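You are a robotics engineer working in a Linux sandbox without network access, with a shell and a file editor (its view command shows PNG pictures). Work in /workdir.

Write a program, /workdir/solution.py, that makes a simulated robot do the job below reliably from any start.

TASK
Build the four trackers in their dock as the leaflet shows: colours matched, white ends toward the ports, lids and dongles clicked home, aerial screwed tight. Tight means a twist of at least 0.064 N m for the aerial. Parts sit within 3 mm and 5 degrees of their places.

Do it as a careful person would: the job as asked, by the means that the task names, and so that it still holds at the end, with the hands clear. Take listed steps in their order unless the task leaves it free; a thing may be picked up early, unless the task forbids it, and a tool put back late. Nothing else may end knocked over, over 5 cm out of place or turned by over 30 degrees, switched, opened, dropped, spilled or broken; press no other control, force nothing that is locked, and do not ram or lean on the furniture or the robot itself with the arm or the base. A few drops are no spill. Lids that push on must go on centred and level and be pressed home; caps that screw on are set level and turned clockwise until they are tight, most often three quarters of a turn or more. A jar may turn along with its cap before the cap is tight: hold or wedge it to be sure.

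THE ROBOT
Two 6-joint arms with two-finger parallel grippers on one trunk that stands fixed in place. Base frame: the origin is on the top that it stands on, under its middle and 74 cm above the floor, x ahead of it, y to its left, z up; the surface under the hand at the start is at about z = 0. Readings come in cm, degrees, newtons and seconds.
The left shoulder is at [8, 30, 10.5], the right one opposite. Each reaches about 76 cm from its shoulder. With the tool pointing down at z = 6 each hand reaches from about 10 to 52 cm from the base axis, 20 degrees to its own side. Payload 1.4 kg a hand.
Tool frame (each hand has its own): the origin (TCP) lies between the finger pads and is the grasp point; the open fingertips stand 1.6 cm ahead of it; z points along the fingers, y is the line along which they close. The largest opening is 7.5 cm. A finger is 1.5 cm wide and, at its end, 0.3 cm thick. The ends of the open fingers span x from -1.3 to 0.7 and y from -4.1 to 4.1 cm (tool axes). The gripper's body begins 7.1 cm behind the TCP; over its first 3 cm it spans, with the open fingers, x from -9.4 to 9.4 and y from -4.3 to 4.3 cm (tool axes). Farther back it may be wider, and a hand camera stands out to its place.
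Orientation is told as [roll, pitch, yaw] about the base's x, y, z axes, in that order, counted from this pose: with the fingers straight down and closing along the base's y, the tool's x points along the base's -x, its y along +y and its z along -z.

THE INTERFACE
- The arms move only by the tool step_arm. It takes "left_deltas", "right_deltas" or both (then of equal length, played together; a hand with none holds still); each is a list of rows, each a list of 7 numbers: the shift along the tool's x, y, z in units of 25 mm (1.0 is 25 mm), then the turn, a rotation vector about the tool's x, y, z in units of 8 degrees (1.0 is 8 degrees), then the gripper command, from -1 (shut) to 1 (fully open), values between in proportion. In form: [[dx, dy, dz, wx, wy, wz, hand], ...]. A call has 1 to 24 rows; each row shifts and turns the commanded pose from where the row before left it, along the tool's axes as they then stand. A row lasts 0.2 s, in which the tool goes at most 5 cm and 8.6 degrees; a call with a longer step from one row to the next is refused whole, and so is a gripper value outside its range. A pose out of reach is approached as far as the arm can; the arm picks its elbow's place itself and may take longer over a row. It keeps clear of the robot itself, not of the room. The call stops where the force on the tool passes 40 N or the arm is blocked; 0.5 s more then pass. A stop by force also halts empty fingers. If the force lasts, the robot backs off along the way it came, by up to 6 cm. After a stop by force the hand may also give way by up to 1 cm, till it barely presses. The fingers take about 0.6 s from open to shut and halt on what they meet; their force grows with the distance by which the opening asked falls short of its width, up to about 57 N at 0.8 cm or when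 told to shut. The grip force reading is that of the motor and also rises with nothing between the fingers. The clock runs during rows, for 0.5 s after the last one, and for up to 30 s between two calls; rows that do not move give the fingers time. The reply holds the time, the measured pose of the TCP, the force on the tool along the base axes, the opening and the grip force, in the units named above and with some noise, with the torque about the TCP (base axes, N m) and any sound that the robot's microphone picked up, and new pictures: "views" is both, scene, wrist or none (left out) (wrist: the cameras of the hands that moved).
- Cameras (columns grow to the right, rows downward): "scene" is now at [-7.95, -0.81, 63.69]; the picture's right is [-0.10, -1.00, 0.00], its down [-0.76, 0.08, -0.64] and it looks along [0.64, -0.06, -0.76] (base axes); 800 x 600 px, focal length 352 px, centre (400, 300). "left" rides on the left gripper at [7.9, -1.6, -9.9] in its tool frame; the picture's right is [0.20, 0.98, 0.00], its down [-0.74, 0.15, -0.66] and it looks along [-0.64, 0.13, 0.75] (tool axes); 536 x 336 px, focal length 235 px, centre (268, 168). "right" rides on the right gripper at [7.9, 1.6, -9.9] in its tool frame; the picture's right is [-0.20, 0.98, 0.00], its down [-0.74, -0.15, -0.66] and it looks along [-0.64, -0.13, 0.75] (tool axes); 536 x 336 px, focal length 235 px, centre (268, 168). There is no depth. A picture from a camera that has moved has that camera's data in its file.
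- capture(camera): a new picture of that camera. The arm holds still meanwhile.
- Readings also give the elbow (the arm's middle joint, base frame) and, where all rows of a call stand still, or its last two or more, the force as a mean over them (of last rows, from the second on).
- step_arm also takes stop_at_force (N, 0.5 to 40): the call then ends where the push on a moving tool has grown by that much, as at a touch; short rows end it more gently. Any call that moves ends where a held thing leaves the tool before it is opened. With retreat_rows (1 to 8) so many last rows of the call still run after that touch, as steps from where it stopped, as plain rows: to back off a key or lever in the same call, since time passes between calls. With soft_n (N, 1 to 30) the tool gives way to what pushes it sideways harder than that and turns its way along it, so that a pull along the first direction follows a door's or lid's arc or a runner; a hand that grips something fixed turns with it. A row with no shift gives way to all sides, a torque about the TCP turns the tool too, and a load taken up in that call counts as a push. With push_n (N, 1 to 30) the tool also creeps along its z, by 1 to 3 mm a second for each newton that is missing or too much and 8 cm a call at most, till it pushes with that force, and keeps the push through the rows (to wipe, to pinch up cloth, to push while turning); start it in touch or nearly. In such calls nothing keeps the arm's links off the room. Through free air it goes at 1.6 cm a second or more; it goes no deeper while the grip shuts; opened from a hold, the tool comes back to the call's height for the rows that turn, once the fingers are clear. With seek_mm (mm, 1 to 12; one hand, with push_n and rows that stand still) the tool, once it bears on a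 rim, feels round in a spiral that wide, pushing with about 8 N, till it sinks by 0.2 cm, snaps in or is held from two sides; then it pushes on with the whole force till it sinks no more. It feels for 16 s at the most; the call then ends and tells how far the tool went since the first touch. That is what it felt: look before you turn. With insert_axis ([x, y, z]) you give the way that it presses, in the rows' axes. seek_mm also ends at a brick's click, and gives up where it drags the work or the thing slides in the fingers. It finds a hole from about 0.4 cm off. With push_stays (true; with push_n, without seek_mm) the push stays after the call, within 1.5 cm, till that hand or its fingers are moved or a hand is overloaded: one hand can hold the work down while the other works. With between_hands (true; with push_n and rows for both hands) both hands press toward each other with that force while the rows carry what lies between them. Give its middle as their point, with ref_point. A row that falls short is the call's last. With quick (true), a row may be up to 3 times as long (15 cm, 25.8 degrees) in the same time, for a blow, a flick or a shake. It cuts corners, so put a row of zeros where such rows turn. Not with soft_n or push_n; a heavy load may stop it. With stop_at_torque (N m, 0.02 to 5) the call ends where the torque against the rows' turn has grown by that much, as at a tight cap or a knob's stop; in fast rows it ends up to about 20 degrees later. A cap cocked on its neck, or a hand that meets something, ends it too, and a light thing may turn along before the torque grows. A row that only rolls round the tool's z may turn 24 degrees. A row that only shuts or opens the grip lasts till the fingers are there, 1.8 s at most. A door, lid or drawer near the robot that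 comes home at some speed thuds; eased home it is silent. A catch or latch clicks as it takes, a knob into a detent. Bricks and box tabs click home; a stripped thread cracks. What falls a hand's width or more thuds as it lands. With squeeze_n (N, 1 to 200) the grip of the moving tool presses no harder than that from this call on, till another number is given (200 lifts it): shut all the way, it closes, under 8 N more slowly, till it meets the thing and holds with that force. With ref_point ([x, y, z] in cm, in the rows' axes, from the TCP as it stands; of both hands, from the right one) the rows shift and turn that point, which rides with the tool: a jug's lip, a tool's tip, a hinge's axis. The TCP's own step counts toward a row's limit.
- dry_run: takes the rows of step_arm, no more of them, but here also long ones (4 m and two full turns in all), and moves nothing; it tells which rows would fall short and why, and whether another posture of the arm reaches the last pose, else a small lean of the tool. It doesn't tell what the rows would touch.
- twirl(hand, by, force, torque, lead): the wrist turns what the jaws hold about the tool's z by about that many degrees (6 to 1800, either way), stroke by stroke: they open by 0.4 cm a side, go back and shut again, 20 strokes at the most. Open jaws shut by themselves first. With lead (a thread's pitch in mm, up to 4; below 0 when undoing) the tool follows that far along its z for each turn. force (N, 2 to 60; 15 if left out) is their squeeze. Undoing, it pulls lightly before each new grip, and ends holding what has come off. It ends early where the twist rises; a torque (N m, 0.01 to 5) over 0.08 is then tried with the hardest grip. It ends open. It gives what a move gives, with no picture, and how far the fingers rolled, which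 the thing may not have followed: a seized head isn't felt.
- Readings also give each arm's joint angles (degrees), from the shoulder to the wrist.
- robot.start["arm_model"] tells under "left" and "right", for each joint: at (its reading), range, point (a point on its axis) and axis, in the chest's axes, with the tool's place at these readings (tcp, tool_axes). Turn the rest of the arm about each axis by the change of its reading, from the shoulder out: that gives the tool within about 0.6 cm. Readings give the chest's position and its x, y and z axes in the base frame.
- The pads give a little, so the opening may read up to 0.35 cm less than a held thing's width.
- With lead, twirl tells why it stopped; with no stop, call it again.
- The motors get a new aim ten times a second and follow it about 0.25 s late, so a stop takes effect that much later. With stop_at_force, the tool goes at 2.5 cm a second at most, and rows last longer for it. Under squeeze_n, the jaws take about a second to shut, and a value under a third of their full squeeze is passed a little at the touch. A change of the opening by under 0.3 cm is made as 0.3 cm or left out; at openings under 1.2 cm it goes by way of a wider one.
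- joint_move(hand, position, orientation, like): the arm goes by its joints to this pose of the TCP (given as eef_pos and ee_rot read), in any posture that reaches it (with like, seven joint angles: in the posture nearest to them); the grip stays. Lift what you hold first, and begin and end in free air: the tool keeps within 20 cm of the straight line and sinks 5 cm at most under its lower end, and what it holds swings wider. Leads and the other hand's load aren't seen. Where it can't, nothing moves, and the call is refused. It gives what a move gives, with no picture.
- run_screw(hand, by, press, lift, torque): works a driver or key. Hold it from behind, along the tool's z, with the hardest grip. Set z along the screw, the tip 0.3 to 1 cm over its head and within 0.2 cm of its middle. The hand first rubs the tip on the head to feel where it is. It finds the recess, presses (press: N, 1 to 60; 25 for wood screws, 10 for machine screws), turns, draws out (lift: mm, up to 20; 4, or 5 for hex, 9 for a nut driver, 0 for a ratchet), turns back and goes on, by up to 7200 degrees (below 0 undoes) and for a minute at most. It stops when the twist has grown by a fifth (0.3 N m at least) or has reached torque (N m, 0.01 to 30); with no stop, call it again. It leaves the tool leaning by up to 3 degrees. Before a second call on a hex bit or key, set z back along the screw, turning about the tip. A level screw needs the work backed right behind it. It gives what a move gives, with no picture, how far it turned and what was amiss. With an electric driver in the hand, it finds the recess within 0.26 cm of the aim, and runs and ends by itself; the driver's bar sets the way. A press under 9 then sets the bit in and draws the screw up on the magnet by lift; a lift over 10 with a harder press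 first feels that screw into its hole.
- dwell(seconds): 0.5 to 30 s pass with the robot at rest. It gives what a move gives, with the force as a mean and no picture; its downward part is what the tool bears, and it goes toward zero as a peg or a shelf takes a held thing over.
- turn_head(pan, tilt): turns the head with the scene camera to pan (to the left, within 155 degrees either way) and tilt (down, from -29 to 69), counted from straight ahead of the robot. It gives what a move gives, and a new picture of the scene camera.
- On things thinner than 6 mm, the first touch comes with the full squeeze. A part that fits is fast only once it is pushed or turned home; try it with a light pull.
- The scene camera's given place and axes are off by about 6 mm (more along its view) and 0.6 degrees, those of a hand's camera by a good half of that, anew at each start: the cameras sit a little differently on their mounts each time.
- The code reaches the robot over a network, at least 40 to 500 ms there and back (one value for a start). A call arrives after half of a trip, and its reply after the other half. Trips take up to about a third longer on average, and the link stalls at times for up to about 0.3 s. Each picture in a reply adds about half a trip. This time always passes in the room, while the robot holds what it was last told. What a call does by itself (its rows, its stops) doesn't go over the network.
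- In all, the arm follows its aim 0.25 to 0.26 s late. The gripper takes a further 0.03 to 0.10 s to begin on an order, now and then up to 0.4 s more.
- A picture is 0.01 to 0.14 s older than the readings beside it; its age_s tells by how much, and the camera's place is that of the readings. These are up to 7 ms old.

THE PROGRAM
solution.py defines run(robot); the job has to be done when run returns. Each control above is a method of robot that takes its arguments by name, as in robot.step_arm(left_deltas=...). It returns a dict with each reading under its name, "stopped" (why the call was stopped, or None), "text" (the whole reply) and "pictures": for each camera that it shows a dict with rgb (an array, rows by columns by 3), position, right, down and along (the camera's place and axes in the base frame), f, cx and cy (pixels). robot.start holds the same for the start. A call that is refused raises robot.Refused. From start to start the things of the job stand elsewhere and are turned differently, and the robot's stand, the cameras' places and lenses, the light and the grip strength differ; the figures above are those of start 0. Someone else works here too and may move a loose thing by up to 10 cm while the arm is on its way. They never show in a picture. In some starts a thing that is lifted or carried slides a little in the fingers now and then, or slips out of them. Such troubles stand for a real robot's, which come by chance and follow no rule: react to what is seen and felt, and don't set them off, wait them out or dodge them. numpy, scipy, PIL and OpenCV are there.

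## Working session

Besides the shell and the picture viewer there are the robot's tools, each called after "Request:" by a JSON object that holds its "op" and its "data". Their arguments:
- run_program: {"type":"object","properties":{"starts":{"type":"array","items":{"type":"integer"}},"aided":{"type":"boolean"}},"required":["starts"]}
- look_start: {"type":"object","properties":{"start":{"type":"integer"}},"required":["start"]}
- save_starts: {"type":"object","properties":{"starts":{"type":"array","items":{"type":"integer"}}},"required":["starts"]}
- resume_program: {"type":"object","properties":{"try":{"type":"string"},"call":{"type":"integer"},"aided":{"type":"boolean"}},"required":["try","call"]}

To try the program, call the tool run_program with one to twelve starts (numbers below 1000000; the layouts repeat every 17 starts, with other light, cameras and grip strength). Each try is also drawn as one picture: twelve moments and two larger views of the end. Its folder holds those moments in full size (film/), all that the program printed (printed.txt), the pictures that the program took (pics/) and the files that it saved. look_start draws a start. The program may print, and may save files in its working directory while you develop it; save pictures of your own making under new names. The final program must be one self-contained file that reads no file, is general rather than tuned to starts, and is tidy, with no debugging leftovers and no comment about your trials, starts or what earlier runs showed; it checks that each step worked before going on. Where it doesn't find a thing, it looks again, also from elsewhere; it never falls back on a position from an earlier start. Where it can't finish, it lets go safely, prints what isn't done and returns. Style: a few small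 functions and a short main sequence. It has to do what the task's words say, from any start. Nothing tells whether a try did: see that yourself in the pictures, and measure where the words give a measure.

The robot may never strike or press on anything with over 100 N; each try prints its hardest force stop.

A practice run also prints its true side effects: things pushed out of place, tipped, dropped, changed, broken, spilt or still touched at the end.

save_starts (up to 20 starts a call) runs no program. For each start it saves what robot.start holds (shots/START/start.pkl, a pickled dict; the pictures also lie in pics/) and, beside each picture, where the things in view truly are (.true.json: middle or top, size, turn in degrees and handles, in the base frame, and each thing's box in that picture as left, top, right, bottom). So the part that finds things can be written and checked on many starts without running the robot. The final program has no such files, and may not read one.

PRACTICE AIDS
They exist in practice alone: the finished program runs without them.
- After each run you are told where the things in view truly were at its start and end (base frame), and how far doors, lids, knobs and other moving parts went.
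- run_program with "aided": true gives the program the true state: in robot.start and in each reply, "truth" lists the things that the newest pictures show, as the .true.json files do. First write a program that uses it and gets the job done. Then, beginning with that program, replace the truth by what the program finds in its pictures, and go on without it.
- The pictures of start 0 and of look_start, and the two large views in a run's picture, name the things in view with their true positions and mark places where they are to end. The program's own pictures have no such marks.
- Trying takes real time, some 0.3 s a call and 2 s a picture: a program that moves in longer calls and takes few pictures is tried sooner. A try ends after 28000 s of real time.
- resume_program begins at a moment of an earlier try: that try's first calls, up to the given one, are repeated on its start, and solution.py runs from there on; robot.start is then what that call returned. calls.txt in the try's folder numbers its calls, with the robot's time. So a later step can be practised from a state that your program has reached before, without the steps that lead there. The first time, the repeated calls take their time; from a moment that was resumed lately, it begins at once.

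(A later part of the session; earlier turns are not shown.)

```bash
cd /workdir; cat src/3_vision.py
```

```text
# ---------------------------------------------------------------- Fitting a model to a picture

def tone(rgb):
    """Colour with its brightness played down, so that shading counts for less than paint."""
    return rgb - .6 * rgb.mean(-1, keepdims=True)


def tint(rgb):
    """Colour as saturation plus a little log brightness; the table's is zero."""
    light = rgb.mean(-1, keepdims=True)
    return (rgb - light) / (light + .12) + .25 * np.log(light + .05)


def sample(image, uv):
    flat = uv.reshape(-1, uv.shape[-2], 2).astype(np.float32)
    return cv2.remap(image, flat, None, cv2.INTER_LINEAR).reshape(uv.shape[:-1] + image.shape[2:])


class Shot:
    """A picture, balanced on the table's colour, with its camera's pose and a mask of what the robot leaves free."""

    def __init__(self, picture, camera, hidden=()):
        self.camera, self.T = camera, camera()
        self.f, self.centre = picture['f'], np.array([picture['cx'], picture['cy']]) - .5
        rgb = picture['rgb'].astype(np.float32)
        self.free = np.zeros(rgb.shape[:2], np.float32)
        self.free[3:-3, 3:-3] = 1
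        self.free = self.without(hidden)
        few = rgb[::4, ::4][self.free[::4, ::4] > 0]
        pale = few[few.min(1) >= min(.74, np.median(few.min(1) / (few.max(1) + 1))) * few.max(1)]
        self.rgb = rgb / np.median(pale[pale.sum(1) >= np.percentile(pale.sum(1), 55)], 0)
        self.tone = tone(self.rgb)

    def pixels(self, points):
        p = apply(inv(self.T), points)
        return p[..., :2] / np.maximum(p[..., 2:], .5) * self.f + self.centre

    def rays(self, uv):
        return unit(np.c_[(uv - self.centre) / self.f, np.ones(len(uv))]) @ self.T[:3, :3].T

    def shows(self, points):
        """The share of these points that is in view."""
        return np.mean(sample(self.free, self.pixels(points)[None])[0] * (apply(inv(self.T), points)[:, 2] > 1))

    def without(self, bodies):
        """The free mask, less the hulls of these sets of points."""
        free = self.free.copy()
        for points in bodies:
            points = points[apply(inv(self.T), points)[:, 2] > .5]
            if len(points):
                hull = cv2.convexHull(self.pixels(points).round().astype(np.int32))
                cv2.fillConvexPoly(free, hull, 0)
                cv2.polylines(free, [hull], True, 0, 5)
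        return free


def render(scene, eye, rays):
    depth, colour = np.full(len(rays), 1e5), np.ones((len(rays), 3))
    for model, T in scene:
        d, c = model.cast(T, eye, rays)
        colour[d < depth], depth = c[d < depth], np.minimum(d, depth)
    return depth, colour


def expected_edges(shot, model, T, others):
    """The model's points that should show as edges, their normals in the picture, and the steps in tone there."""
    eye, points = shot.T[:3, 3], apply(T, model.points)
    uv = shot.pixels(points)
    keep = sample(shot.free, uv[None])[0] > .99
    uv, points = uv[keep], points[keep]
    across = unit(shot.pixels(points + .01 * model.tangents[keep] @ T[:3, :3].T) - uv)[:, ::-1] * [1, -1]
    offsets = np.array([-1.4, -.05, .05, 1.4])[:, None, None]
    depth, colour = render([(model, T), *others], eye, shot.rays((uv + offsets * across).reshape(-1, 2)))
    depth, colour = depth.reshape(4, len(uv)), tone(colour).reshape(4, len(uv), 3)
    step = colour[2] - colour[1]
    size = norm(step, axis=1)
    good = ((abs(depth[1:3].min(0) - norm(points - eye, axis=1)) < .08) & (size > .19)
            & (norm(colour[3] - colour[0] - step, axis=1) < .3 * size))
    return points[good], across[good], step[good]


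def find_edges(shot, uv, across, step, reach):
    """Looks across each expected edge for its step; gives where that lies, and whether it was found."""
    s = np.arange(-reach - 1.25, reach + 1.26, .25)
    line = uv[:, None] + s[:, None] * across[:, None]
    profile = sum(sample(shot.tone, line + k * across[:, None, ::-1] * [1, -1]) for k in (-1, 0, 1)) / 3
    change, s, size = profile[:, 8:] - profile[:, :-8], s[4:-4], norm(step, axis=1)
    rise = (change * unit(step)[:, None]).sum(2)
    merit = np.minimum(rise, size[:, None]) + .1 * rise - .5 * np.sqrt(np.maximum((change ** 2).sum(2) - rise ** 2, 0))
    peak = (rise[:, 1:-1] >= rise[:, 2:]) & (rise[:, 1:-1] > rise[:, :-2]) & (sample(shot.free, line)[:, 5:-5] > .99)
    k, i = np.arange(len(uv)), np.where(peak, merit[:, 1:-1] * (1 - .4 * (s[1:-1] / reach) ** 2), -1).argmax(1) + 1
    window = np.clip(i[:, None] + np.arange(-4, 5), 0, len(s) - 1)
    weight = np.maximum(rise[k[:, None], window] - .6 * rise[k, i][:, None], 1e-9)
    offset = (weight * s[window]).sum(1) / weight.sum(1)
    return uv + offset[:, None] * across, peak[k, i - 1] & (merit[k, i] > .02 + .12 * size)


def doubt(*spread):
    """The covariance of a pose that may be off by so many cm along, and so many degrees about, its axes."""
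    return np.diag(np.r_[spread[:3], np.radians(spread[3:])] ** 2)


def sweep(shot, edges, pivot, covariance):
    """Tries many random moves about a pivot, ever finer; gives the pivot's pose that meets the edges best."""
    points, across, step = (a[::1 + len(a) // 150] for a in edges)
    points, root, best = apply(inv(pivot), points), np.linalg.cholesky(covariance), np.zeros(6)
    for scale, gap, count in ((1.2, 3.5, 2000), (.35, 2.2, 700), (.12, 1.5, 300)):
        draws = np.vstack([best, best + scale * rng.normal(size=(count, 6))])
        moves = draws @ root.T
        moved = points @ Rotation.from_rotvec(moves[:, 3:]).as_matrix().transpose(0, 2, 1) + moves[:, None, :3]
        uv = shot.pixels(apply(pivot, moved))
        change = sample(shot.tone, uv + gap * across) - sample(shot.tone, uv - gap * across)
        merit = np.maximum(1 - norm(change - .85 * step, axis=2) / norm(step, axis=1), 0) * sample(shot.free, uv)
        best = draws[(merit.mean(1) - .002 * (draws ** 2).sum(1)).argmax()]
    return pivot @ pose(root @ best)


def fit(shot, edges_at, T, covariance, pivot=None):
    """Fits a pose near T to the edges in a picture. The covariance is that of the pivot, a frame fixed to it.

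    Gives the pose, the share of edges that agree, and the information about the pivot's pose.
    """
    prior = shift(*T[:3, 3]) if pivot is None else pivot
    pivot, offset, firmness = prior, inv(prior) @ T, inv(covariance)
    for reach in (0, 3.5, 2, 1.5):
        edges = edges_at(pivot @ offset)
        if len(edges[0]) < 6:
            return T, 0., np.zeros((6, 6))
        if not reach:
            pivot = sweep(shot, edges, pivot, covariance)
            continue
        points, across = apply(inv(pivot), edges[0]), edges[1]
        target, found = find_edges(shot, shot.pixels(edges[0]), across, edges[2], reach)
        for scale in np.geomspace(reach / 2, max(.4, reach / 6), 5):
            to_camera = inv(shot.T) @ pivot
            p = apply(to_camera, points)
            miss = ((shot.pixels(apply(pivot, points)) - target) * across).sum(1)
            pull = np.c_[across, -(across * p[:, :2]).sum(1) / p[:, 2]] * shot.f / p[:, 2:] @ to_camera[:3, :3]
            J = np.c_[pull, np.cross(points, pull)]
            weight = found / (1 + (miss / scale) ** 2) ** 2 / (2 * scale) ** 2
            information = J.T * weight @ J
            gradient = J.T @ (weight * miss) + firmness @ vector(inv(prior) @ pivot)
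            pivot = pivot @ pose(-np.linalg.solve(information + firmness, gradient))
    return pivot @ offset, np.mean(found & (abs(miss) < .8)), information


def fit_model(shot, model, T, covariance, others=(), pivot=None):
    return fit(shot, lambda T: expected_edges(shot, model, T, others), T, covariance, pivot)


def resemblance(seen, colour, strictness=1):
    """From 1 down to 0. Pale colours are told by their tinge, since a shadow changes their brightness."""
    light = np.array([seen.mean(), colour.mean()]) + .1
    tinge = (np.array([seen, colour]) + .1) / light[:, None] - 1
    off = strictness * norm(tinge[0] - tinge[1]) / (.03 + .04 / light[1] + .4 * norm(tinge[1]))
    return 1 / (1 + off ** 2 + (np.log(light[0] / light[1]) / .6) ** 2)


def likeness(shot, model, T):
    """How well the colours of a model's upper faces agree with the picture; small marks count for more than their area."""
    above, eye = T[:3, 3] + [0, 0, 1000], shot.T[:3, 3]
    rays = unit(grid(*[np.linspace(-1, 1, 41) * norm(model.half)] * 2, [-1000]))
    depth, colour = model.cast(T, above, rays)
    patches = np.float32(colour.sum(1) * (depth < 1e5)).reshape(41, 41)
    inner = (cv2.morphologyEx(patches, cv2.MORPH_GRADIENT, np.ones((3, 3))).ravel() == 0) & (depth < 1e5)
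    points, colour = above + rays[inner] * depth[inner, None], colour[inner]
    uv = shot.pixels(points)[None]
    free = sample(shot.free, uv)[0] > .99
    shown = free & (abs(model.cast(T, eye, unit(points - eye))[0] - norm(points - eye, axis=1)) < .05)
    seen, patches = sample(shot.rgb, uv)[0], [shown & (colour == c).all(1) for c in np.unique(colour[shown], axis=0)]
    marks = [resemblance(np.median(seen[patch], 0), colour[patch][0]) for patch in patches]
    return np.average(marks, weights=np.sqrt(np.sum(patches, 1))) * min(1, .3 + free.mean()) if marks else 0.


def merits(shot, model, poses, others=()):
    """How well each of several poses explains the patches of a picture in which they differ."""
    corners = np.vstack([shot.pixels(apply(T, CORNERS * model.half)) for T in poses])
    uv = grid(*np.linspace(corners.min(0) - 5, corners.max(0) + 5, 60).T)
    uv, area = uv[sample(shot.free, uv[None])[0] > .99], np.prod(uv[61] - uv[0])
    seen, merit = sample(shot.rgb, uv[None])[0] if len(uv) else np.zeros((0, 3)), np.zeros(len(poses))
    colours = np.stack([render([(model, T), *others], shot.T[:3, 3], shot.rays(uv))[1] for T in poses], 1)
    bare = (colours == 1).all((1, 2)) & (seen.min(1) > .75 * seen.max(1))
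    table = np.median(seen[bare], 0) if bare.any() else 1
    for patch in np.unique(colours, axis=0):
        here = seen[(colours == patch).all((1, 2))]
        marks = [resemblance(np.median(here, 0) / table, colour, 2.2) for colour in patch]
        merit += np.log(marks) * len(here) / (len(here) + 40 / area)
    return merit


def recognise(shot, name, T, covariance, others=()):
    """Fits a thing near T, and finds out which way round it lies."""
    model = MODELS[name]
    T, agreed, _ = fit_model(shot, model, T, covariance, others)
    poses = [T @ twin for twin in twins(name[0])]
    merit = merits(shot, model, poses, others) if agreed and len(poses) > 1 else [0]
    if max(merit) > merit[0] + .15:
        T, agreed, _ = fit_model(shot, model, poses[np.argmax(merit)], doubt(.15, .15, .12, .7, .7, 3), others)
    return Thing(name, T, np.sqrt(agreed) * likeness(shot, model, T))


def camera_mount(picture, name):
    """The hand camera's pose on the tool, from the outline of the open fingers."""
    shot = Shot(picture, shift)
    lines = [(1, 2, .1, .9, 8), (2, 3, .1, .55, 8), (4, 0, .3, .7, 3), (5, 4, .4, .94, 12), (0, 1, .5, .5, 1)]
    points, tangents = np.array([((FINGER[a] + t * (FINGER[b] - FINGER[a]) + [0, 3.75, 0]) * [1, s, 1],
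                                  (FINGER[b] - FINGER[a]) * [s, 1, s])
                                 for s in (-1, 1) for a, b, *span in lines for t in np.linspace(*span)]).transpose(1, 0, 2)

    def edges_at(T):
        across = unit(shot.pixels(apply(T, points + .01 * tangents)) - shot.pixels(apply(T, points)))[:, ::-1] * [1, -1]
        return apply(T, points), across, np.full((len(points), 3), .25)
    T, quality, _ = fit(shot, edges_at, inv(MOUNT[name]), doubt(.2, .2, .45, .18, .18, .18), np.eye(4))
    return inv(T), quality


# ---------------------------------------------------------------- Finding things anywhere in a picture

CELL = .2
PLAN = np.stack(np.meshgrid(np.arange(-26, 82, CELL), np.arange(-86, 86, CELL), [0.], indexing='ij'), -1)[:, :, 0]
PALETTE = {**HUES, 'wood': WOOD, 'dark': (.3, .3, .33), 'table': (1, 1, 1), 'shade': (.72, .72, .72), 'tan': (1, .88, .7)}
BARE = list(PALETTE).index('table')  # this colour and those after it are the table's


class PlanView:
    """A picture laid flat on a level plane, with each cell named after the nearest colour of the palette."""

    def __init__(self, shot, height, hidden=(), region=True):
        self.shot, self.points = shot, PLAN + [0, 0, height]
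        uv, ahead = shot.pixels(self.points), (self.points - shot.T[:3, 3]) @ shot.T[:3, 2] > 1
        self.free = (sample(shot.without(hidden), uv) > .99) & ahead & region
        self.tint, self.label = np.zeros(PLAN.shape, np.float32), np.full(PLAN.shape[:2], -1)
        self.tint[self.free] = seen = tint(sample(shot.rgb, uv)[self.free])
        shades = tint(np.array(list(PALETTE.values())))
        self.label[self.free] = ((shades ** 2).sum(1) - 2 * seen @ shades.T).argmin(1)

    def blobs(self, colour, least, most):
        """The cells of each patch of a colour whose area lies between these bounds."""
        mask = cv2.morphologyEx(np.uint8(self.label == list(PALETTE).index(colour)), cv2.MORPH_OPEN, np.ones((2, 2)))
        _, index, stats, _ = cv2.connectedComponentsWithStats(cv2.morphologyEx(mask, cv2.MORPH_CLOSE, np.ones((3, 3))))
        return [np.argwhere(index[i:i + h, j:j + w] == n) + [i, j]
                for n, (j, i, w, h, area) in enumerate(stats) if n and least < area * CELL ** 2 < most]

    def draw(self, model, T, border=1):
        """How a model would show: the first cell of its window, which cells it covers, and their tints."""
        eye, corners = self.shot.T[:3, 3], apply(T, CORNERS * model.half)
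        flat = eye + (corners - eye) * ((self.points[0, 0, 2] - eye[2]) / np.minimum(corners[:, 2:] - eye[2], -3))
        cells = np.clip((flat - PLAN[0, 0])[:, :2] / CELL, border, np.array(PLAN.shape[:2]) - border - 2).astype(int)
        first, last = cells.min(0) - border, cells.max(0) + border + 2
        points = self.points[first[0]:last[0], first[1]:last[1]]
        depth, colour = model.cast(T, eye, unit(points.reshape(-1, 3) - eye))
        covered = (depth < 1e5).reshape(points.shape[:2])
        return first, covered, tint(colour * .9).reshape(points.shape) * covered[..., None]

    def window(self, first, size):
        return slice(first[0], first[0] + size[0]), slice(first[1], first[1] + size[1])

    def background(self, window):
        bare = self.tint[window][self.label[window] >= BARE]
        return np.median(bare, 0) if len(bare) else np.zeros(3)

    def match(self, model, T, cells):
        """Slides a model over a patch: gives how much of the picture it explains at best, and its pose there."""
        first, covered, tints = self.draw(model, T)
        play = np.maximum((np.ptp(cells, axis=0) - covered.shape) // 2, 0) + 9
        start = np.maximum(first - play, 0)
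        window = self.window(start, covered.shape + 2 * play)
        picture = np.dstack([self.tint[window] - self.background(window), np.ones_like(self.free[window])])
        template = np.dstack([2 * tints, -(tints ** 2).sum(2)])
        gain = cv2.matchTemplate(np.float32(picture * self.free[window][..., None]), np.float32(template), cv2.TM_CCORR)
        best = np.unravel_index(gain.argmax(), gain.shape)
        return gain.max(), shift(*(start + best - first) * CELL) @ T

    def erase(self, model, T):
        first, covered, _ = self.draw(model, T, 3)
        window, near = self.window(first, covered.shape), cv2.dilate(np.uint8(covered), np.ones((5, 5))) > 0
        self.free[window][near], self.label[window][near] = False, -1


def explain(view, cells, names, tumbled):
    """The thing, out of these, that explains a patch best."""
    eye, middle = view.shot.T[:3, 3], view.points[tuple(cells.T)].mean(0)
    found = []
    for name in names:
        for unusual, rest in enumerate(resting_poses(name)[:None if tumbled else 1]):
            place = eye + (middle - eye) * (rest[2, 3] - eye[2]) / (middle[2] - eye[2])
            yaws = range(0, {'rack': 360, 'aerial': 1 if rest[2, 2] > .9 else 360}.get(name[0], 180), 18)
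            tries = [view.match(MODELS[name], shift(*place[:2]) @ turn('z', yaw) @ rest, cells) for yaw in yaws]
            found.append((*max(tries, key=lambda t: t[0]), name, unusual))
    best = max(gain for gain, *_ in found)
    things = [(recognise(view.shot, name, T, doubt(.25, .25, .12, .7, .7, 5)), unusual)
              for gain, T, name, unusual in found if gain > .85 * best]
    return max(things, key=lambda pair: pair[0].quality - .15 * bool(pair[1]), default=[None])[0]


def find_things(view, known=(), tumbled=False):
    """The loose things on the table, other than the known ones."""
    for thing in known:
        view.erase(thing.model, thing.T)
    searches = [('wood', 12, 110, [('rack', None)])]
    searches += [(colour, 7, 60, [('shell', colour), ('dongle', colour)]) for colour in HUES]
    searches += [('dark', 4, 110, [('lid', None), ('battery', None), ('aerial', None)])] * 2
    searches += [(colour, 1.5, 14, [('dongle', colour)]) for colour in HUES]
    things, tried = [], set()
    for colour, least, most, names in searches:
        for cells in view.blobs(colour, least, most):
            if (key := (*cells[0], len(cells))) not in tried and view.free[tuple(cells.T)].mean() > .6:
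                tried.add(key)
                thing = explain(view, cells, names, tumbled)
                if thing and thing.quality > .45:
                    things.append(thing)
                    view.erase(thing.model, thing.T)
    return things


def find_dock(shot):
    """Takes each coloured patch for one of the dock's marks, at every heading. Gives a pose and its merit."""
    view = PlanView(shot, DOCK_TOP)
    marks = {colour: [(x, -5.9), (x - 1.425, PORT_Y), (x + 1.425, PORT_Y)] for colour, x in BAYS.items()}
    probes = [(p, HUES[colour]) for colour in BAYS for p in marks[colour] + [(BAYS[colour] + s, -5.9) for s in (-1.4, 1.4)]]
    probes += [(p, GREY) for p in product((-13.6, -7, 0, 7, 13.6), (-5.7, 2))]
    points, wanted = np.array([p for p, _ in probes]), tint(np.array([c for _, c in probes]))
    turns = np.array([turn('z', yaw)[:2, :2].T for yaw in np.arange(0, 360, 1.5)])
    best = np.eye(4), 0.
    for colour in BAYS:
        for cells, mark in product(view.blobs(colour, .6, 8), marks[colour]):
            middle = PLAN[tuple(cells.T)].mean(0)[:2]
            seen = sample(view.tint, (((points - mark) @ turns + middle - PLAN[0, 0, :2]) / CELL)[..., ::-1])
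            merit = np.exp(-(norm(seen - wanted, axis=2) / .4) ** 2).mean(1)
            if merit.max() > best[1]:
                best = shift(*middle, DOCK_TOP) @ turn('z', 1.5 * merit.argmax()) @ shift(*-np.array(mark)), merit.max()
    return best


def find_leaflet(shot):
    """Searches for the leaflet's pattern of ink. Gives the pose of its foot (y points away) and its merit."""
    light = cv2.GaussianBlur(np.log(shot.rgb.mean(2) + .1), (0, 0), 2.5)
    points = apply(BOARD, np.pad(np.vstack([INK, PAPER]), ((0, 0), (0, 1))))
    pattern = unit(np.r_[np.full(len(INK), -1 / len(INK)), np.full(len(PAPER), 1 / len(PAPER))])
    tries = grid(np.arange(14, 68, 1.5), np.arange(-48, 48, 1.5), np.arange(-156, -23, 4))
    for step in (.5, .15, 0):
        merit = np.zeros(len(tries))
        for yaw in np.unique(tries[:, 2]):
            these = tries[:, 2] == yaw
            uv = shot.pixels(apply(turn('z', yaw), points) + (tries[these] * [1, 1, 0])[:, None])
            seen, free = sample(light, uv), sample(shot.free, uv)
            seen = (seen - (seen * free).sum(1, keepdims=True) / (free.sum(1, keepdims=True) + 1e-6)) * free
            merit[these] = seen @ pattern / np.hypot(norm(seen, axis=1), .4)
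        best = tries[merit.argmax()]
        tries = best + grid(*[range(-5, 6)] * 3) * [step, step, 2.5 * step]
    return shift(*best[:2]) @ turn('z', best[2]), merit.max()
```

```bash
cd /workdir; cat src/4_arm.py src/5_cell.py
```

```text
# ---------------------------------------------------------------- An arm

SWEEP = np.array([.45, .4, .35, .2, .15, .1])  # about how far a degree of each joint moves the hand


def wander(ends, clear):
    """A way between two postures: random branches grow from both till they meet, then corners are cut."""
    trees = [[[q]] for q in ends]
    nearest = lambda tree, q: tree[norm((np.array([path[-1] for path in tree]) - q) * SWEEP, axis=1).argmin()]
    for n in range(4000):
        aim = np.average([*ends, [ends[n % 2][0], *PARK[1:]]], 0, rng.random(3) ** 2) + rng.normal(0, [25, 30, 30, 35, 30, 35])
        path = nearest(trees[n % 2], aim)
        step = path[-1] + (aim - path[-1]) * min(1, rng.uniform(2, 14) / norm((aim - path[-1]) * SWEEP))
        if clear(path[-1], step):
            trees[n % 2].append(path + [step])
            other = nearest(trees[1 - n % 2], step)
            if clear(step, other[-1]):
                way = (path + [step] + other[::-1])[::1 - n % 2 * 2]
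                for i in range(len(way)):
                    del way[i + 1:next((j for j in range(len(way) - 1, i + 1, -1) if clear(way[i], way[j])), 0)]
                return way
    raise Trouble('an arm found no clear way')


class Arm:
    """One arm, commanded in the joint angles that it reads; `tool` and `solve` link these to its true poses."""

    def __init__(self, cell, name):
        self.cell, self.name, self.side, self.balls = cell, name, SIDE[name], hand_balls(name)
        self.mount = camera_mount(cell.reply['pictures'][name], name)[0]
        self.command, self.opening, self.held, self.refused = self.reading(), 7.5, None, []
        self.assume(np.zeros(18))

    def assume(self, error):
        """Takes it that the base, the joints' zeros and the hand are off by this much."""
        self.base, self.zeros, self.flange = about([6, 30 * self.side, 10.5], pose(error[:6])), error[6:12], pose(error[12:])

    def read(self, what):
        return self.cell.reply[f'{self.name}_{what}']

    def reading(self):
        roll, pitch, yaw = self.read('ee_rot')
        return joints(self.side, shift(*self.read('eef_pos')) @ turn('z', yaw) @ turn('y', pitch) @ turn('x', roll) @ DOWN)

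    def frames(self, q):
        F = self.base @ np.array(links(self.side, q + self.zeros))
        F[6] = F[6] @ self.flange
        return F

    def tool(self, q=None):
        return self.frames(self.reading() if q is None else q)[6]

    def solve(self, T, force=None, point=None):
        """The joint angles for a true tool pose, at which the tool is to exert a force at a point."""
        q = joints(self.side, inv(self.base) @ T @ inv(self.flange)) - self.zeros
        return q if force is None else q + wind_up(self.side, q, force, point)

    def over(self, T, height, least=1.7):
        """Joint angles for a height over a pose: straight above it where the arm reaches that, else leaning back."""
        for straight in (height, min(height, least)):
            q = self.solve(shift(z=straight) @ T)
            if slack(q) > 2.5:
                break
        return q - [0, np.degrees((height - straight) / norm(T[:2, 3] - [6, 30 * self.side])), 0, 0, 0, 0]

    def limbs(self, q):
        """The arm as obstacles."""
        F = self.frames(q)
        return [capsule(F[1, :3, 3], F[2, :3, 3], 5), capsule(apply(F[2], [-4, 0, 0]), F[3, :3, 3], 6),
                capsule(F[3, :3, 3], apply(F[6], [-4, 0, -9]), 6), block(F[6] @ shift(0, 0, -5), [9.5, 7, 7], 1)]

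    def spread(self, opening):
        return self.balls[:, :3] + self.balls[:, 4:] * [0, opening / 2, 0]

    def clearance(self, q, blocks, opening, load=(), floor=0.):
        """The least gap that the arm, with points of a load, keeps from obstacles and the table."""
        F = self.frames(q)
        hand, radii = apply(F[6], np.vstack([self.spread(opening), *load])), np.r_[self.balls[:, 3], np.zeros(len(load))]
        near = blocks[distances(apply(F[6], [[0, 0, -7]]), blocks)[:, 0] < 21]
        gaps = np.minimum(distances(hand, near).min(0, initial=99), hand[:, 2] - floor) - radii
        limb = np.vstack([np.linspace(apply(F[2], [-4, 0, 0]), F[3, :3, 3], 5), F[[2, 4], :3, 3]])
        return min(gaps.min(), distances(limb, blocks).min() - 4.5)

    def self_clearance(self, q, opening):
        """The gap between the hand and the robot's body, as the robot reckons it for a command."""
        F = links(self.side, q)
        body = np.array([*KEEP_OUT, block(F[1] @ shift(z=UPPER / 2), [0, 0, UPPER / 2], 3.3)])
        gap = (distances(apply(F[6], self.spread(opening)), body) - self.balls[:, 3]).min()
        return min([gap] + [2 * norm((q - refused) * SWEEP) - 4 for refused in self.refused])

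    # Moving

    def play(self, *legs, look=False, lenient=False, **options):
        """Runs straight in the joints through legs, each its end and its least number of rows.

        With `lenient` the move may fall short or end early, as when the arm only presses on something.
        """
        way = [self.command]
        for end, least in legs:
            end = np.clip(end, *LIMITS + [[-1], [1]])
            path = [links(self.side, q)[6] for q in np.linspace(way[-1], end, 9)]
            pace = np.max([apart(a, b) for a, b in zip(path, path[1:])], axis=0) * 8 / [3.2, 7]
            way += list(np.linspace(way[-1], end, max(least, int(pace.max()) + 1) + 1)[1:])
        path, rest = [links(self.side, q)[6] for q in way[:25]], [(q, 1) for q in way[25:]]
        steps = [vector(inv(a) @ b) / ([2.5] * 3 + [np.radians(8)] * 3) for a, b in zip(path, path[1:])]
        rows = {f'{self.name}_deltas': [[*step.tolist(), self.opening / 3.75 - 1] for step in steps]}
        reply = self.cell.call('step_arm', **rows, **({'views': 'wrist'} if look and not rest else {}), **options)
        self.command = aim = way[len(steps)]
        if reply['stopped'] or 'out of reach' in reply['text']:
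            self.anchor()
            if not lenient and (reply['stopped'] or norm((aim - self.command) * SWEEP) > 1):
                self.refused += [aim] * ("the robot's body" in reply['text'])
                raise Trouble(f"the {self.name} arm stopped: {reply['stopped'] or 'out of reach'}")
            rest = [] if reply['stopped'] else rest or [(self.command, 1)] * look
        if rest:
            return self.play(*rest, look=look, lenient=lenient, **options)
        return self.shot() if look else None

    def grip(self, opening, **options):
        self.opening = min(opening, 7.5)
        return self.play((self.command, 1), **options)

    def anchor(self):
        """Makes the robot's commanded pose agree with `command` again."""
        self.command = self.reading()
        self.cell.call('joint_move', hand=self.name, position=self.read('eef_pos'), orientation=self.read('ee_rot'),
                       like=self.read('joint angles'))

    def route(self, goal, opening, margin):
        """Joint angles that lead to the goal clear of everything, on as low a way as is found."""
        blocks, ends = self.cell.obstacles(self), np.array([self.command, goal])
        load = apply(self.held.T, CORNERS * self.held.model.half) if self.held else ()
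        gap = lambda q: min(self.clearance(q, blocks, opening, load, 1.5), self.self_clearance(q, opening) - .3)
        least, room = np.array([gap(q) for q in ends]) - .1, min(0, slack(self.command) - .1)

        def clear(a, b):
            return all(slack(q) > room and gap(q) > min(margin, *(least + .04 * abs(q - ends).max(1)))
                       for q in rng.permutation(np.linspace(a, b, int(abs(b - a) @ SWEEP) + 2)))

        lifted = [[self.over(self.tool(q), z) for q in ends] for z in (3, 6, 10)]
        raised = [ends - [0, angle, 0, 0, 0, 0] for angle in (12, 25, 40)]
        for vias in [[], *([np.mean(pair, 0)] for pair in lifted), *lifted, *raised, np.c_[ends[:, :1], [PARK[1:]] * 2]]:
            path = [self.command, *vias, goal]
            if all(slack(q) > 0 for q in vias) and all(clear(a, b) for a, b in zip(path, path[1:])):
                return path[1:]
        return wander(ends, clear)[1:]

    def travel(self, goal, opening=None, margin=1.5, look=False):
        opening = self.opening if opening is None else min(opening, 7.5)
        path = self.route(goal, opening, margin)
        self.opening = opening
        return self.play(*((q, 2) for q in path), look=look)

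    def descent(self, T, lag=None):
        """Legs that come down on a pose always in the same way, so that the joints trail by a known lag; and that lag."""
        aside, q = np.array([.9, 0, 0, 0, 1.2, 1.2]), self.solve(T)
        if lag is None:
            lag = np.clip((q - self.solve(shift(z=1) @ T) - aside) / 2, -FRICTION, FRICTION)
        above = [self.over(T, z, 0) + lag for z in (1.5, .6)]
        return [(above[0] + aside, 2), (above[1], 3), (q + lag, 2)], lag

    def hover(self, T, lag=None):
        """Comes down to a pose in free air; gives the picture from there and a better lag."""
        legs, lag = self.descent(T, lag)
        return self.play(*legs, look=True), lag + .6 * (self.solve(T) - self.reading())

    def land(self, T):
        """Comes down to a pose at which the tool touches nothing, and makes up for what it falls short."""
        self.play(*self.descent(T)[0])
        for _ in range(5):
            miss = (T @ TIP - self.tool() @ TIP)[:3, 3]
            if abs(miss[2]) < .12 and norm(miss) < .3:
                break
            self.play((self.solve(shift(*.8 * miss) @ self.tool(self.command)), 1))

    def touch_down(self):
        """Goes down in small steps till the arm stays behind its command. Tells if that was before the fingers got low."""
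        first = None
        while (self.tool() @ TIP)[2, 3] > 1.8:
            self.play((self.solve(shift(z=-.4) @ self.tool(self.command)), 2))
            behind = self.tool()[2, 3] - self.tool(self.command)[2, 3]
            first = behind if first is None else first
            if behind > first + .65:
                return True
        return False

    def rise(self, height, look=False):
        T = self.tool(self.command)
        return self.play(*((self.over(T, z), 2) for z in (min(1.5, height / 2), height)), look=look)

    def shot(self):
        q, width = self.reading(), self.read('width')
        hand = [(FINGER[part] + [0, width / 2, 0]) * [1, s, 1] for s in (-1, 1) for part in ([0, 1, 2, 4, 5, 6], [2, 3, 5, 6])]
        hand.append([[x, y, z] for x, z in ((1, -6.5), (0, -14)) for y in (-6.5, 6.5)])
        picture = self.cell.reply['pictures'][self.name]
        hidden = [apply(self.tool(q), part) for part in hand] + [outline(self.limbs(q)[0])]
        return Shot(picture, lambda: self.tool(q) @ self.mount, hidden)


# ---------------------------------------------------------------- The robot and what it knows of its surroundings

# How far things may be off at first: the dock (x, y, turn), the head's camera, and each arm's base, zeros and hand.
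UNKNOWN = np.r_[3, 3, .05, .5, .5, .9, [.009] * 3,
                np.tile([.3, .3, .3, .015, .015, .005, .5, .7, 1, 1.5, 2.5, 2.5, *[.04] * 3, *[.003] * 3], 2)]
UNEXPLAINED = doubt(.06, .06, .05, .12, .12, .12)
SURE = .6  # the quality from which a sighting is trusted
HEAD_AIMS = [(0, 52), (-45, 52), (45, 52), (-100, 69), (100, 69)]
FROM_BASE = norm(abs(PLAN[..., :2] - [6, 0]) - [0, 30], axis=2)


class Cell:
    """Holds the loose things, the fitted ones (in the dock's frame), and a running estimate of all that is UNKNOWN."""

    def __init__(self, robot):
        self.robot, self.reply, self.sounds, self.setbacks = robot, robot.start, '', 0
        self.arms = [Arm(self, name) for name in SIDE]
        self.loose, self.fitted, self.origin, self.leaflet = [], [], None, None
        self.belief, self.variance, self.head = np.zeros(45), np.eye(45), np.eye(4)

    def call(self, control, **arguments):
        try:
            self.reply = getattr(self.robot, control)(**arguments)
        except self.robot.Refused as refusal:
            raise Trouble(f'{control} was refused: {refusal}')
        self.sounds += str(self.reply.get('heard', ''))
        return self.reply

    def assume(self, belief):
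        error = belief * UNKNOWN
        self.dock, self.head = self.origin @ pose([*error[:2], 0, 0, 0, error[2]]), pose(error[3:9])
        for arm, part in zip(self.arms, error[9:].reshape(2, 18)):
            arm.assume(part)

    def assembly(self, dock=None):
        """The parts that are in the dock."""
        return [Thing(thing.name, (self.dock if dock is None else dock) @ thing.T) for thing in self.fitted]

    def furniture(self):
        return [block(self.dock @ shift(z=-DOCK_TOP / 2), DOCK.half * [1, 1, .5]),
                block(self.leaflet @ BOARD @ shift(0, 15.3, -3), [21, 15.3, 3]), *STAND]

    def obstacles(self, arm, but=None):
        """What an arm has to keep clear of while the other one is parked."""
        other = self.arms[arm is self.arms[0]]
        blocks = [b for thing in self.loose + self.assembly() if thing is not but for b in thing.blocks()]
        wall = block(self.leaflet @ shift(0, 31), [150, 10, 90])
        return np.array(blocks + self.furniture() + other.limbs(PARK) + [FOOT[other.name], wall])

    def body(self, *arms):
        blocks = STAND + list(FOOT.values()) + [limb for arm in arms for limb in arm.limbs(arm.reading())]
        return [outline(b) for b in blocks]

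    def whim(self):
        """A random cost, so that what has failed is not tried in just the same way again."""
        return rng.uniform(0, 2 * self.setbacks)

    def park(self, but=None):
        for arm in self.arms:
            if arm is not but and abs(arm.command - PARK).max() > 4:
                arm.travel(PARK)

    # Looking

    def sight_dock(self, shot, others=()):
        """Fits the dock in a picture and learns from it. Gives its pose as the picture has it, or None."""
        def expect(belief):
            self.assume(belief)
            return inv(shot.camera()) @ self.dock

        def linearise(belief):
            moved = [expect(belief + step) for step in 1e-3 * np.eye(45)]
            here = expect(belief)
            return here, np.array([vector(inv(here) @ T) for T in moved]).T / 1e-3

        here, H = linearise(self.belief)
        shot.T, others = shot.camera(), [(thing.model, thing.T) for thing in [*self.assembly(), *others]]
        prior = 3 * (H @ self.variance @ H.T + UNEXPLAINED) + doubt(.2, .2, .1, .2, .2, .4)
        seen, agreed, information = fit_model(shot, DOCK, self.dock, prior, others, self.dock)
        if agreed < .55:
            return None
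        seen, noise, belief = inv(shot.T) @ seen, inv(information + 1e-3 * np.eye(6)) + UNEXPLAINED, self.belief
        for again in (True, False):
            gain = self.variance @ H.T @ inv(H @ self.variance @ H.T + noise)
            belief = self.belief + gain @ (vector(inv(here) @ seen) + H @ (belief - self.belief))
            if again:
                here, H = linearise(belief)
        self.belief, self.variance = belief, self.variance - gain @ H @ self.variance + np.diag([1e-5] * 3 + [1e-4] * 42)
        self.assume(belief)
        shot.T = shot.camera()
        return shot.T @ seen

    def notice(self, shot, reach):
        """Brings the loose things up to date with a picture, as far as `reach`. Only a close look rules a thing out."""
        eye, fresh = shot.T[:3, 3], []
        for thing in list(self.loose):
            distance = norm(thing.T[:3, 3] - eye)
            if distance < reach and shot.shows(apply(thing.T, thing.model.points)) > .75:
                again = recognise(shot, thing.name, thing.T, doubt(.7, .7, .15, 1, 1, 3), self.around(thing))
                if again.quality > .55:
                    self.loose.remove(thing)
                    fresh.append(again)
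                elif distance < 40:
                    thing.quality = min(.6 * thing.quality, 2 * again.quality)
        hidden = [outline(b) for b in self.furniture()[:2]] + [apply(t.T, CORNERS * t.model.half) for t in self.assembly()]
        region = (norm(PLAN - eye, axis=2) < reach) & (FROM_BASE < 72) & (apply(inv(self.leaflet), PLAN)[..., 1] < 20)
        view = PlanView(shot, 1, hidden + self.body(), region)
        self.cover = np.where(view.free & (self.cover <= 0), np.where(view.label >= BARE, 1, -1), self.cover)
        fresh += find_things(view, fresh + [thing for thing in self.loose if thing.quality > SURE], self.setbacks > 0)
        ranked, self.loose = sorted(fresh + self.loose, key=lambda thing: -thing.quality - .2 * (thing in fresh)), []
        for thing in ranked:
            if thing.quality > (.3 if self.lacks(thing.name) else SURE) and not any(map(thing.overlaps, self.loose)):
                self.loose.append(thing)

    def lacks(self, name, quality=0):
        return sum(thing.name == name and thing.quality > quality for thing in self.loose + self.fitted) < STOCK[name]

    def around(self, thing):
        """The models that may hide a thing or show behind it."""
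        near = [t for t in self.loose + self.assembly() if t is not thing and norm(t.T[:3, 3] - thing.T[:3, 3]) < 9]
        return [(t.model, t.T) for t in near] + [(DOCK, self.dock)] * bool(self.off_dock(thing) < 5)

    def off_dock(self, thing):
        return norm(np.maximum(abs(apply(inv(self.dock), thing.T[:3, 3])) - DOCK.half, 0)[:2])

    def head_shot(self, pan, tilt):
        picture = self.call('turn_head', pan=pan, tilt=tilt)['pictures']['scene']
        given = pose(vector(frame(picture['position'], unit(picture['down']), unit(picture['along']))))
        return Shot(picture, lambda: given @ self.head, self.body(*self.arms))

    def survey(self):
        """Looks over the whole table with the head; the arms are parked."""
        shots = [self.head_shot(*aim) for aim in HEAD_AIMS]
        if self.origin is None or all([self.sight_dock(shot) is None for shot in shots[:3]]):
            (dock, merit), shot = max(((find_dock(shot), shot) for shot in shots), key=lambda found: found[0][1])
            if merit < .45:
                raise Trouble('the dock is not to be seen')
            dock = fit_model(shot, DOCK, dock, doubt(.5, .5, .6, .6, .6, 1.5))[0]
            self.origin = shift(*dock[:2, 3], DOCK_TOP) @ turn('z', yaw_of(dock))
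            self.belief[:3], self.variance[:3], self.variance[:, :3] = 0, 0, 0
            self.variance[:3, :3] = np.eye(3)
            for shot in shots[:3]:
                self.sight_dock(shot)
        for shot in shots:
            shot.T = shot.camera()
        self.leaflet = max((find_leaflet(shot) for shot in shots[:3]), key=lambda found: found[1])[0]
        self.cover = np.zeros(PLAN.shape[:2], np.float32)  # 1: bare table, -1: something else, 0: not in any picture
        for shot in shots:
            self.notice(shot, 115)
        if self.lacks(AERIAL) and not self.setbacks:
            self.loose += [Thing(AERIAL, thing.T @ SOCKET, .5) for thing in self.loose if thing.kind == 'rack']

    def viewpoints(self, arm, target, margin, height):
        """Some postures from which a hand's camera has a point in view, from about this far above."""
        blocks, found = self.obstacles(arm), []
        for _ in range(2500):
            R = turn('z', rng.uniform(0, 360)) @ DOWN @ turn('y', rng.normal(0, 16)) @ turn('x', rng.normal(0, 13))
            camera = R @ arm.mount
            ray = camera[:3, :3] @ [rng.uniform(-.5, .5), rng.uniform(-.45, 0), 1]
            T = shift(*target + ray * rng.uniform(.8, 1.2) * height / min(ray[2], -.01) - camera[:3, 3]) @ R
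            q = arm.solve(T)
            if unit(ray)[2] < -.4 and slack(q) > 5 and arm.clearance(q, blocks, 7.5, floor=1.5) > margin:
                found += [q] * bool(arm.self_clearance(q, 7.5) > 2.5)
            if len(found) == 25:
                break
        return sorted(found, key=lambda q: norm(arm.tool(q)[:3, 3] - target))[:15]

    def calibrate(self, arm):
        """Shows the dock to a hand's camera from several sides."""
        self.park(but=arm)
        been, sighted = [], 0
        for _ in range(12):
            margin = 3 if sighted < 2 else 2
            choices = self.viewpoints(arm, apply(self.dock, [rng.uniform(-8, 8), 0, 0]), margin, 18.5)
            if choices:
                been.append(max(choices, key=lambda q: min((norm(q - other) for other in been), default=0)))
                sighted += self.sight_dock(arm.travel(been[-1], margin=margin, look=True)) is not None
            if sighted == 6:
                return
        if sighted < 3:
            raise Trouble(f'the {arm.name} hand cannot see the dock')

    def explore(self):
        """Looks with a hand at a doubtful thing, or else at the likeliest place that no picture has explained."""
        points, cover = PLAN[::5, ::5], self.cover[::5, ::5]
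        known = self.furniture() + list(FOOT.values()) + [b for thing in self.loose for b in thing.blocks()]
        likely = (distances(points.reshape(-1, 3), np.array(known)).min(0) > 2.5).reshape(cover.shape) & (cover <= 0)
        likely = cv2.blur(np.float32(likely & (FROM_BASE[::5, ::5] < 62)), (4, 4)) * (apply(inv(self.leaflet), points)[..., 1] < 10)
        table = cv2.GaussianBlur(cover, (0, 0), 7) / (cv2.GaussianBlur(abs(cover), (0, 0), 7) + .03)
        likely *= np.exp(4 * table - (norm(points - self.dock[:3, 3], axis=2) / 45) ** 2)
        doubtful = [t.T[:3, 3] for t in self.loose if t.quality <= SURE and self.lacks(t.name, SURE) and not t.visited]
        target = doubtful[0] if doubtful else points.reshape(-1, 3)[likely.argmax()]
        self.cover[norm(PLAN - target, axis=2) < 4] = 1
        for thing in self.loose:
            thing.visited |= norm(thing.T[:3, 3] - target) < 1
        for arm in sorted(self.arms, key=lambda arm: -arm.side * target[1]):
            for q in sorted(self.viewpoints(arm, target, 4, 24), key=lambda q: apart(arm.tool(q), self.dock)[0])[:1]:
                self.park(but=arm)
                return self.notice(arm.travel(q, 7.5, 2.5, look=True), 42)

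    def take_stock(self):
        """Looks for all that the head has not made out."""
        for _ in range(8):
            if any(self.lacks(name, SURE) for name in STOCK):
                self.explore()

    def find(self, name):
        """The loose things of this name, or those of them that lie on the dock. If none is known, looks again, and from elsewhere."""
        for search in range(12):
            found = [thing for thing in self.loose if thing.name == name]
            if found:
                return [thing for thing in found if not self.off_dock(thing)] or found
            if search:
                self.explore()
            else:
                self.park()
                self.survey()
        raise Trouble('it is not to be found')
```

```bash
cd /workdir; cat src/6_plan.py
```

```text
# ---------------------------------------------------------------- Choosing an arm, a grasp and a way

Grasp = namedtuple('Grasp', 'T width yaw tilt')  # T: the tool's pose in the thing's frame
# `goal` is a pose in the dock's frame or, with `aside`, one on the table; `final` is what the grasp has become by then.
Move = namedtuple('Move', 'cost arm thing grasp final goal aside', defaults=[False])
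TILTS = (0, -8, 8, -16, 16, -24, 24, -31, 31, -38, 38)
SLANTS = list(product((0, -11, 11, -22, 22), (0, -9, 9)))
NEVER = 1e3


def grasp_of(thing, yaw, tilt):
    """The fingers close along the thing's y at yaw 0; with a tilt above 0 the hand leans away from its camera."""
    half = thing.model.half
    height = SEATS[thing.kind].grip - half[2] + .55 * abs(np.sin(np.radians(tilt))) * (thing.kind != 'dongle')
    return Grasp(shift(z=height) @ turn('z', yaw) @ DOWN @ turn('y', tilt) @ inv(TIP), 2 * half[int(yaw % 180 == 0)], yaw, tilt)


def upright_grasps(thing):
    return [grasp_of(thing, yaw, tilt) for yaw in range(0, 360, 45 if thing.kind == 'aerial' else 90) for tilt in TILTS]


def lying_grasps(thing):
    """Grasps of a lying dongle by its rear, from which its plug can be swung down."""
    grasps = [grasp_of(thing, yaw, s * tilt) for yaw in range(0, 360, 90) for s in (1, -1) for tilt in (57, 66, 78, 90)]
    deeper = shift(*[0, 0, .3] - .15 * thing.T[2, :3])
    return [grasp._replace(T=deeper @ grasp.T) for grasp in grasps if (thing.T @ grasp.T)[2, 2] < -.75]


def side_grasps(thing):
    """Grasps by the middle of a thing that does not stand upright."""
    foot = inv(levelled(thing))
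    half = abs(foot[:3, :3].T) @ thing.model.half
    return [Grasp(foot @ shift(z=.35 + .55 * abs(np.sin(np.radians(tilt)))) @ turn('z', yaw) @ DOWN @ turn('y', tilt) @ inv(TIP),
                  2 * half[int(yaw % 180 == 0)], yaw, tilt) for yaw in range(0, 360, 90) for tilt in TILTS]


def slanted(thing, grasp, skew, lean):
    """A grasp turned about the vertical and leant along the way that it closes; the fingers square the thing again."""
    tool, (a, b) = thing.T @ grasp.T, np.radians([abs(skew), abs(lean)])
    width = (grasp.width + 2.3 * np.sin(a) + np.sin(b)) / np.cos(a)
    tips = shift(*apply(tool, TIP[:3, 3])) @ turn('z', np.degrees(np.arctan2(-tool[0, 1], tool[1, 1])))
    slant = tips @ shift(z=np.sin(b) * width / 2) @ turn('z', skew) @ turn('x', lean) @ inv(tips)
    return grasp._replace(T=inv(thing.T) @ slant @ tool, width=width)


def effort(arm, tool, blocks, opening, high):
    """What it costs to come down to a tool pose from a height: more with tilt, near limits and near obstacles."""
    postures = [arm.over(tool, z) for z in (0, .7, high / 2, high)]
    room = min(map(slack, postures))
    if room < 2.5 or arm.clearance(postures[0], blocks, opening) < -.05:
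        return NEVER
    gap = min(arm.clearance(q, blocks, opening) for q in postures[1:])
    own = min(arm.self_clearance(q, opening) for q in postures)
    tight = max(0, 14 - room) ** 2 / 30 + 12 * max(0, .6 - gap) + 10 * max(0, 1.3 - own) ** 2
    return NEVER * (gap < .1 or own < -.7) + (np.arccos(-tool[2, 2].clip(-1, 1)) / .25) ** 2 + tight


def berth(thing):
    """How much wider than a thing the fingers open to take it, and from how far above they come."""
    return (3.2, 7.5) if thing.kind == 'aerial' else (1.2, 5)


def pick_effort(arm, thing, grasp, blocks):
    spare, high = berth(thing)
    return effort(arm, thing.T @ grasp.T, blocks, grasp.width + spare, high)


def endings(cell, thing, place):
    """The moves that would bring a thing to a place in the dock, if it could be picked up so."""
    seat, moves = SEATS[thing.kind], []
    for arm in cell.arms:
        blocks = cell.obstacles(arm, but=thing)
        for grasp in upright_grasps(thing):
            tool = shift(z=seat.rest) @ cell.dock @ place @ grasp.T
            cost = effort(arm, tool, blocks, grasp.width + seat.spare, seat.rim - seat.rest + 2.5) + cell.whim()
            pressed = arm.solve(tool, [0, 0, -max(seat.push, 4)], apply(tool, TIP[:3, 3]))
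            if cost < NEVER and slack(pressed) > 0 and arm.self_clearance(pressed, grasp.width) > .4:
                for angle in seat.turns:
                    final = grasp_of(thing, grasp.yaw + angle, grasp.tilt)
                    moves.append(Move(cost, arm, thing, final, final, place @ turn('z', -angle)))
    moves.sort(key=lambda move: move.cost)
    if thing.kind == 'dongle' and thing.T[2, 2] < .7:
        return [move._replace(grasp=grasp, cost=move.cost + (abs(grasp.tilt) - 57) / 5) for move in moves
                for grasp in lying_grasps(thing) if grasp.yaw == move.final.yaw % 360]
    return moves


def tilt_of(held):
    """The tilt of the grasp in which a part has this pose in the tool's frame."""
    return np.degrees(np.arctan2(held[0, 2], -held[2, 2]))


def swing(wall, held, end, lean, thickness):
    """Tool poses that swing a dongle down against a wall: its lean goes to 0, and its tilt in the fingers to `end`."""
    start, poses = tilt_of(held), []
    way, (sideways, _, length) = np.sign(start - end), apply(turn('y', start) @ inv(PAD) @ held, [0, 0, -2.2])
    for k in np.linspace(0, 1, 6):
        sin, cos = np.sin(np.radians(lean * (1 - k))), np.cos(np.radians(lean * (1 - k)))
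        out = max(length * sin + .21 * cos, (length - 1.1) * sin + thickness * cos) - (way * sideways + .15 * k) * cos
        tilt = start + k * (end - start) - way * lean * (1 - k)
        poses.append(wall @ shift(0, out, .7 + length * cos) @ turn('z', -90 * way) @ DOWN @ turn('y', tilt) @ inv(PAD))
    return poses


def plan_swing(cell, move, held):
    """The best place along the dock's sides to stand a held dongle up: the wall's pose (y points out) and the tool's."""
    walls = [cell.dock @ turn('z', angle) @ shift(x, DOCK.half[int(angle % 180 == 0)], -DOCK_TOP)
             for angle in range(0, 360, 90) for x in (np.arange(-12, 13, 3) if angle % 180 == 0 else (-4, 0, 4))]
    blocks, thickness, options = cell.obstacles(move.arm, but=move.thing), 1.48 - move.grasp.width / 2, []
    for wall, lean in product(walls, np.minimum([60, 45, 72], abs(tilt_of(held) - move.final.tilt) + np.array([0, -12, 12]))):
        poses = swing(wall, held, move.final.tilt, max(lean, 5), thickness)
        room = min(slack(move.arm.solve(T)) for T in (poses[0], poses[-1]))
        if room > 4 and distances(apply(wall, [[0, 1.8, 1], [0, 3.6, 1]]), blocks).min() > 1.6:
            options.append((max(0, 20 - room) + max(0, lean - 60) + 60 * (1 + poses[0][2, 2]) + cell.whim(), wall, poses))
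    for _, wall, poses in sorted(options, key=lambda option: option[0]):
        ends = shift(*1.5 * wall[:3, 1]) @ poses[0], poses[0], poses[3], poses[-1], wall @ shift(0, 2, -1) @ inv(wall) @ poses[-1]
        if all(effort(move.arm, T, blocks, move.grasp.width + .8, 3.5) < 12 for T in ends):
            return wall, poses


def cheapest(cell, thing, ends, but):
    """The best of these endings for which a thing can be picked up where it is."""
    blocks, picks, moves = {arm: cell.obstacles(arm, but) for arm in cell.arms}, {}, []
    for move in ends:
        if move.cost < min((m.cost + 4 for m in moves), default=NEVER):
            key = move.arm, move.grasp.yaw % 360, move.grasp.tilt
            if key not in picks:
                picks[key] = pick_effort(move.arm, thing, move.grasp, blocks[move.arm])
            moves.append(move._replace(cost=move.cost + picks[key]))
    for move in sorted(moves, key=lambda move: move.cost)[:12]:
        if move.cost < NEVER and (move.grasp.tilt == move.final.tilt or plan_swing(cell, move, inv(move.grasp.T))):
            return move


def levelled(thing):
    """The pose of a thing set down at the origin on the face that is lowest now."""
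    up = thing.T[2, :3]
    axis = np.eye(3)[abs(up).argmax()] * np.sign(up[abs(up).argmax()])
    return shift(z=abs(axis) @ thing.model.half) @ inv(frame([0, 0, 0], np.roll(axis, 1), axis))


def free_spots(cell, thing):
    """Poses in which a thing could be set down in the middle of the table, the likelier ones first."""
    spots = grid(np.arange(12, 50, 2.5), np.arange(-36, 37, 3), [1])
    room = distances(spots, cell.obstacles(cell.arms[0], but=thing)).min(0) - norm(thing.model.half[:2])
    spots = spots[(room > 1 + 1.5 * (thing.kind == 'dongle')) & (apply(inv(cell.leaflet), spots)[:, 1] < -5)]
    options = [(norm(spot - [28, 0, 0]) + rng.uniform(0, 25), *spot[:2], yaw) for spot in spots for yaw in range(0, 360, 30)]
    return [shift(x, y) @ turn('z', yaw) @ levelled(thing) for _, x, y, yaw in sorted(options)]


def relay(cell, thing, ends):
    """A move to a place on the table from where one of these endings is easier."""
    blocks, picks, moves = {arm: cell.obstacles(arm, but=thing) for arm in cell.arms}, [], []
    for skew, lean in SLANTS:
        penalty = abs(skew) / 3 + abs(lean)
        if all(pick.cost > penalty + 8 for pick in picks):
            for arm, square in product(cell.arms, upright_grasps(thing) if thing.T[2, 2] > .7 else side_grasps(thing)):
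                grasp = slanted(thing, square, skew, lean)
                cost = penalty + pick_effort(arm, thing, grasp, blocks[arm]) + cell.whim()
                picks += [Move(cost, arm, thing, grasp, square, None, aside=True)] * bool(cost < NEVER and grasp.width < 6.4)
    picks = sorted(picks, key=lambda pick: pick.cost)[:8]
    for T in free_spots(cell, thing)[:300 if picks else 0]:
        there = Thing(thing.name, T)
        cost, i = min((pick.cost + pick_effort(pick.arm, there, pick.final, blocks[pick.arm]), i) for i, pick in enumerate(picks))
        onward = cost < NEVER and cheapest(cell, there, ends, thing)
        if onward:
            moves.append(picks[i]._replace(cost=cost + onward.cost, goal=T))
            if len(moves) == 12 or moves[-1].cost < picks[0].cost + ends[0].cost + 2:
                break
    return min(moves, key=lambda move: move.cost, default=None)


def spare_port_endings(cell, thing, place):
    """Moves that stand a dongle in another free port, where it can be taken by its other faces."""
    for port in (place_of('dongle', colour) for colour in BAYS):
        there = Thing(thing.name, cell.dock @ port)
        if norm(port - place) > 1 and all(norm(t.T[:3, 3] - port[:3, 3]) > 1 for t in cell.fitted):
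            if cheapest(cell, there, endings(cell, there, place), thing):
                yield from endings(cell, thing, port)


def plan(cell, things, place):
    """The next move toward filling a place in the dock with one of these things."""
    options = []
    for thing in things:
        ends = endings(cell, thing, place)
        if thing.kind == 'dongle' and thing.T[2, 2] < .7 and not (ends and ends[0].cost < 8):
            ends += [move._replace(cost=move.cost + 6) for move in spare_port_endings(cell, thing, place)]
        ends.sort(key=lambda move: move.cost)
        move = cheapest(cell, thing, ends, thing)
        options.append((move.cost + 10 * (1 - thing.quality) if move else NEVER - thing.quality, move, thing, ends))
    for cost, move, thing, ends in sorted(options, key=lambda option: option[0]):
        if ends and not (move and move.cost < ends[0].cost + 10):
            aside = relay(cell, thing, ends)
            move = aside if aside and not (move and move.cost < aside.cost + 4) else move
        if move:
            return move
    raise Trouble('no arm can bring it to its place')
```

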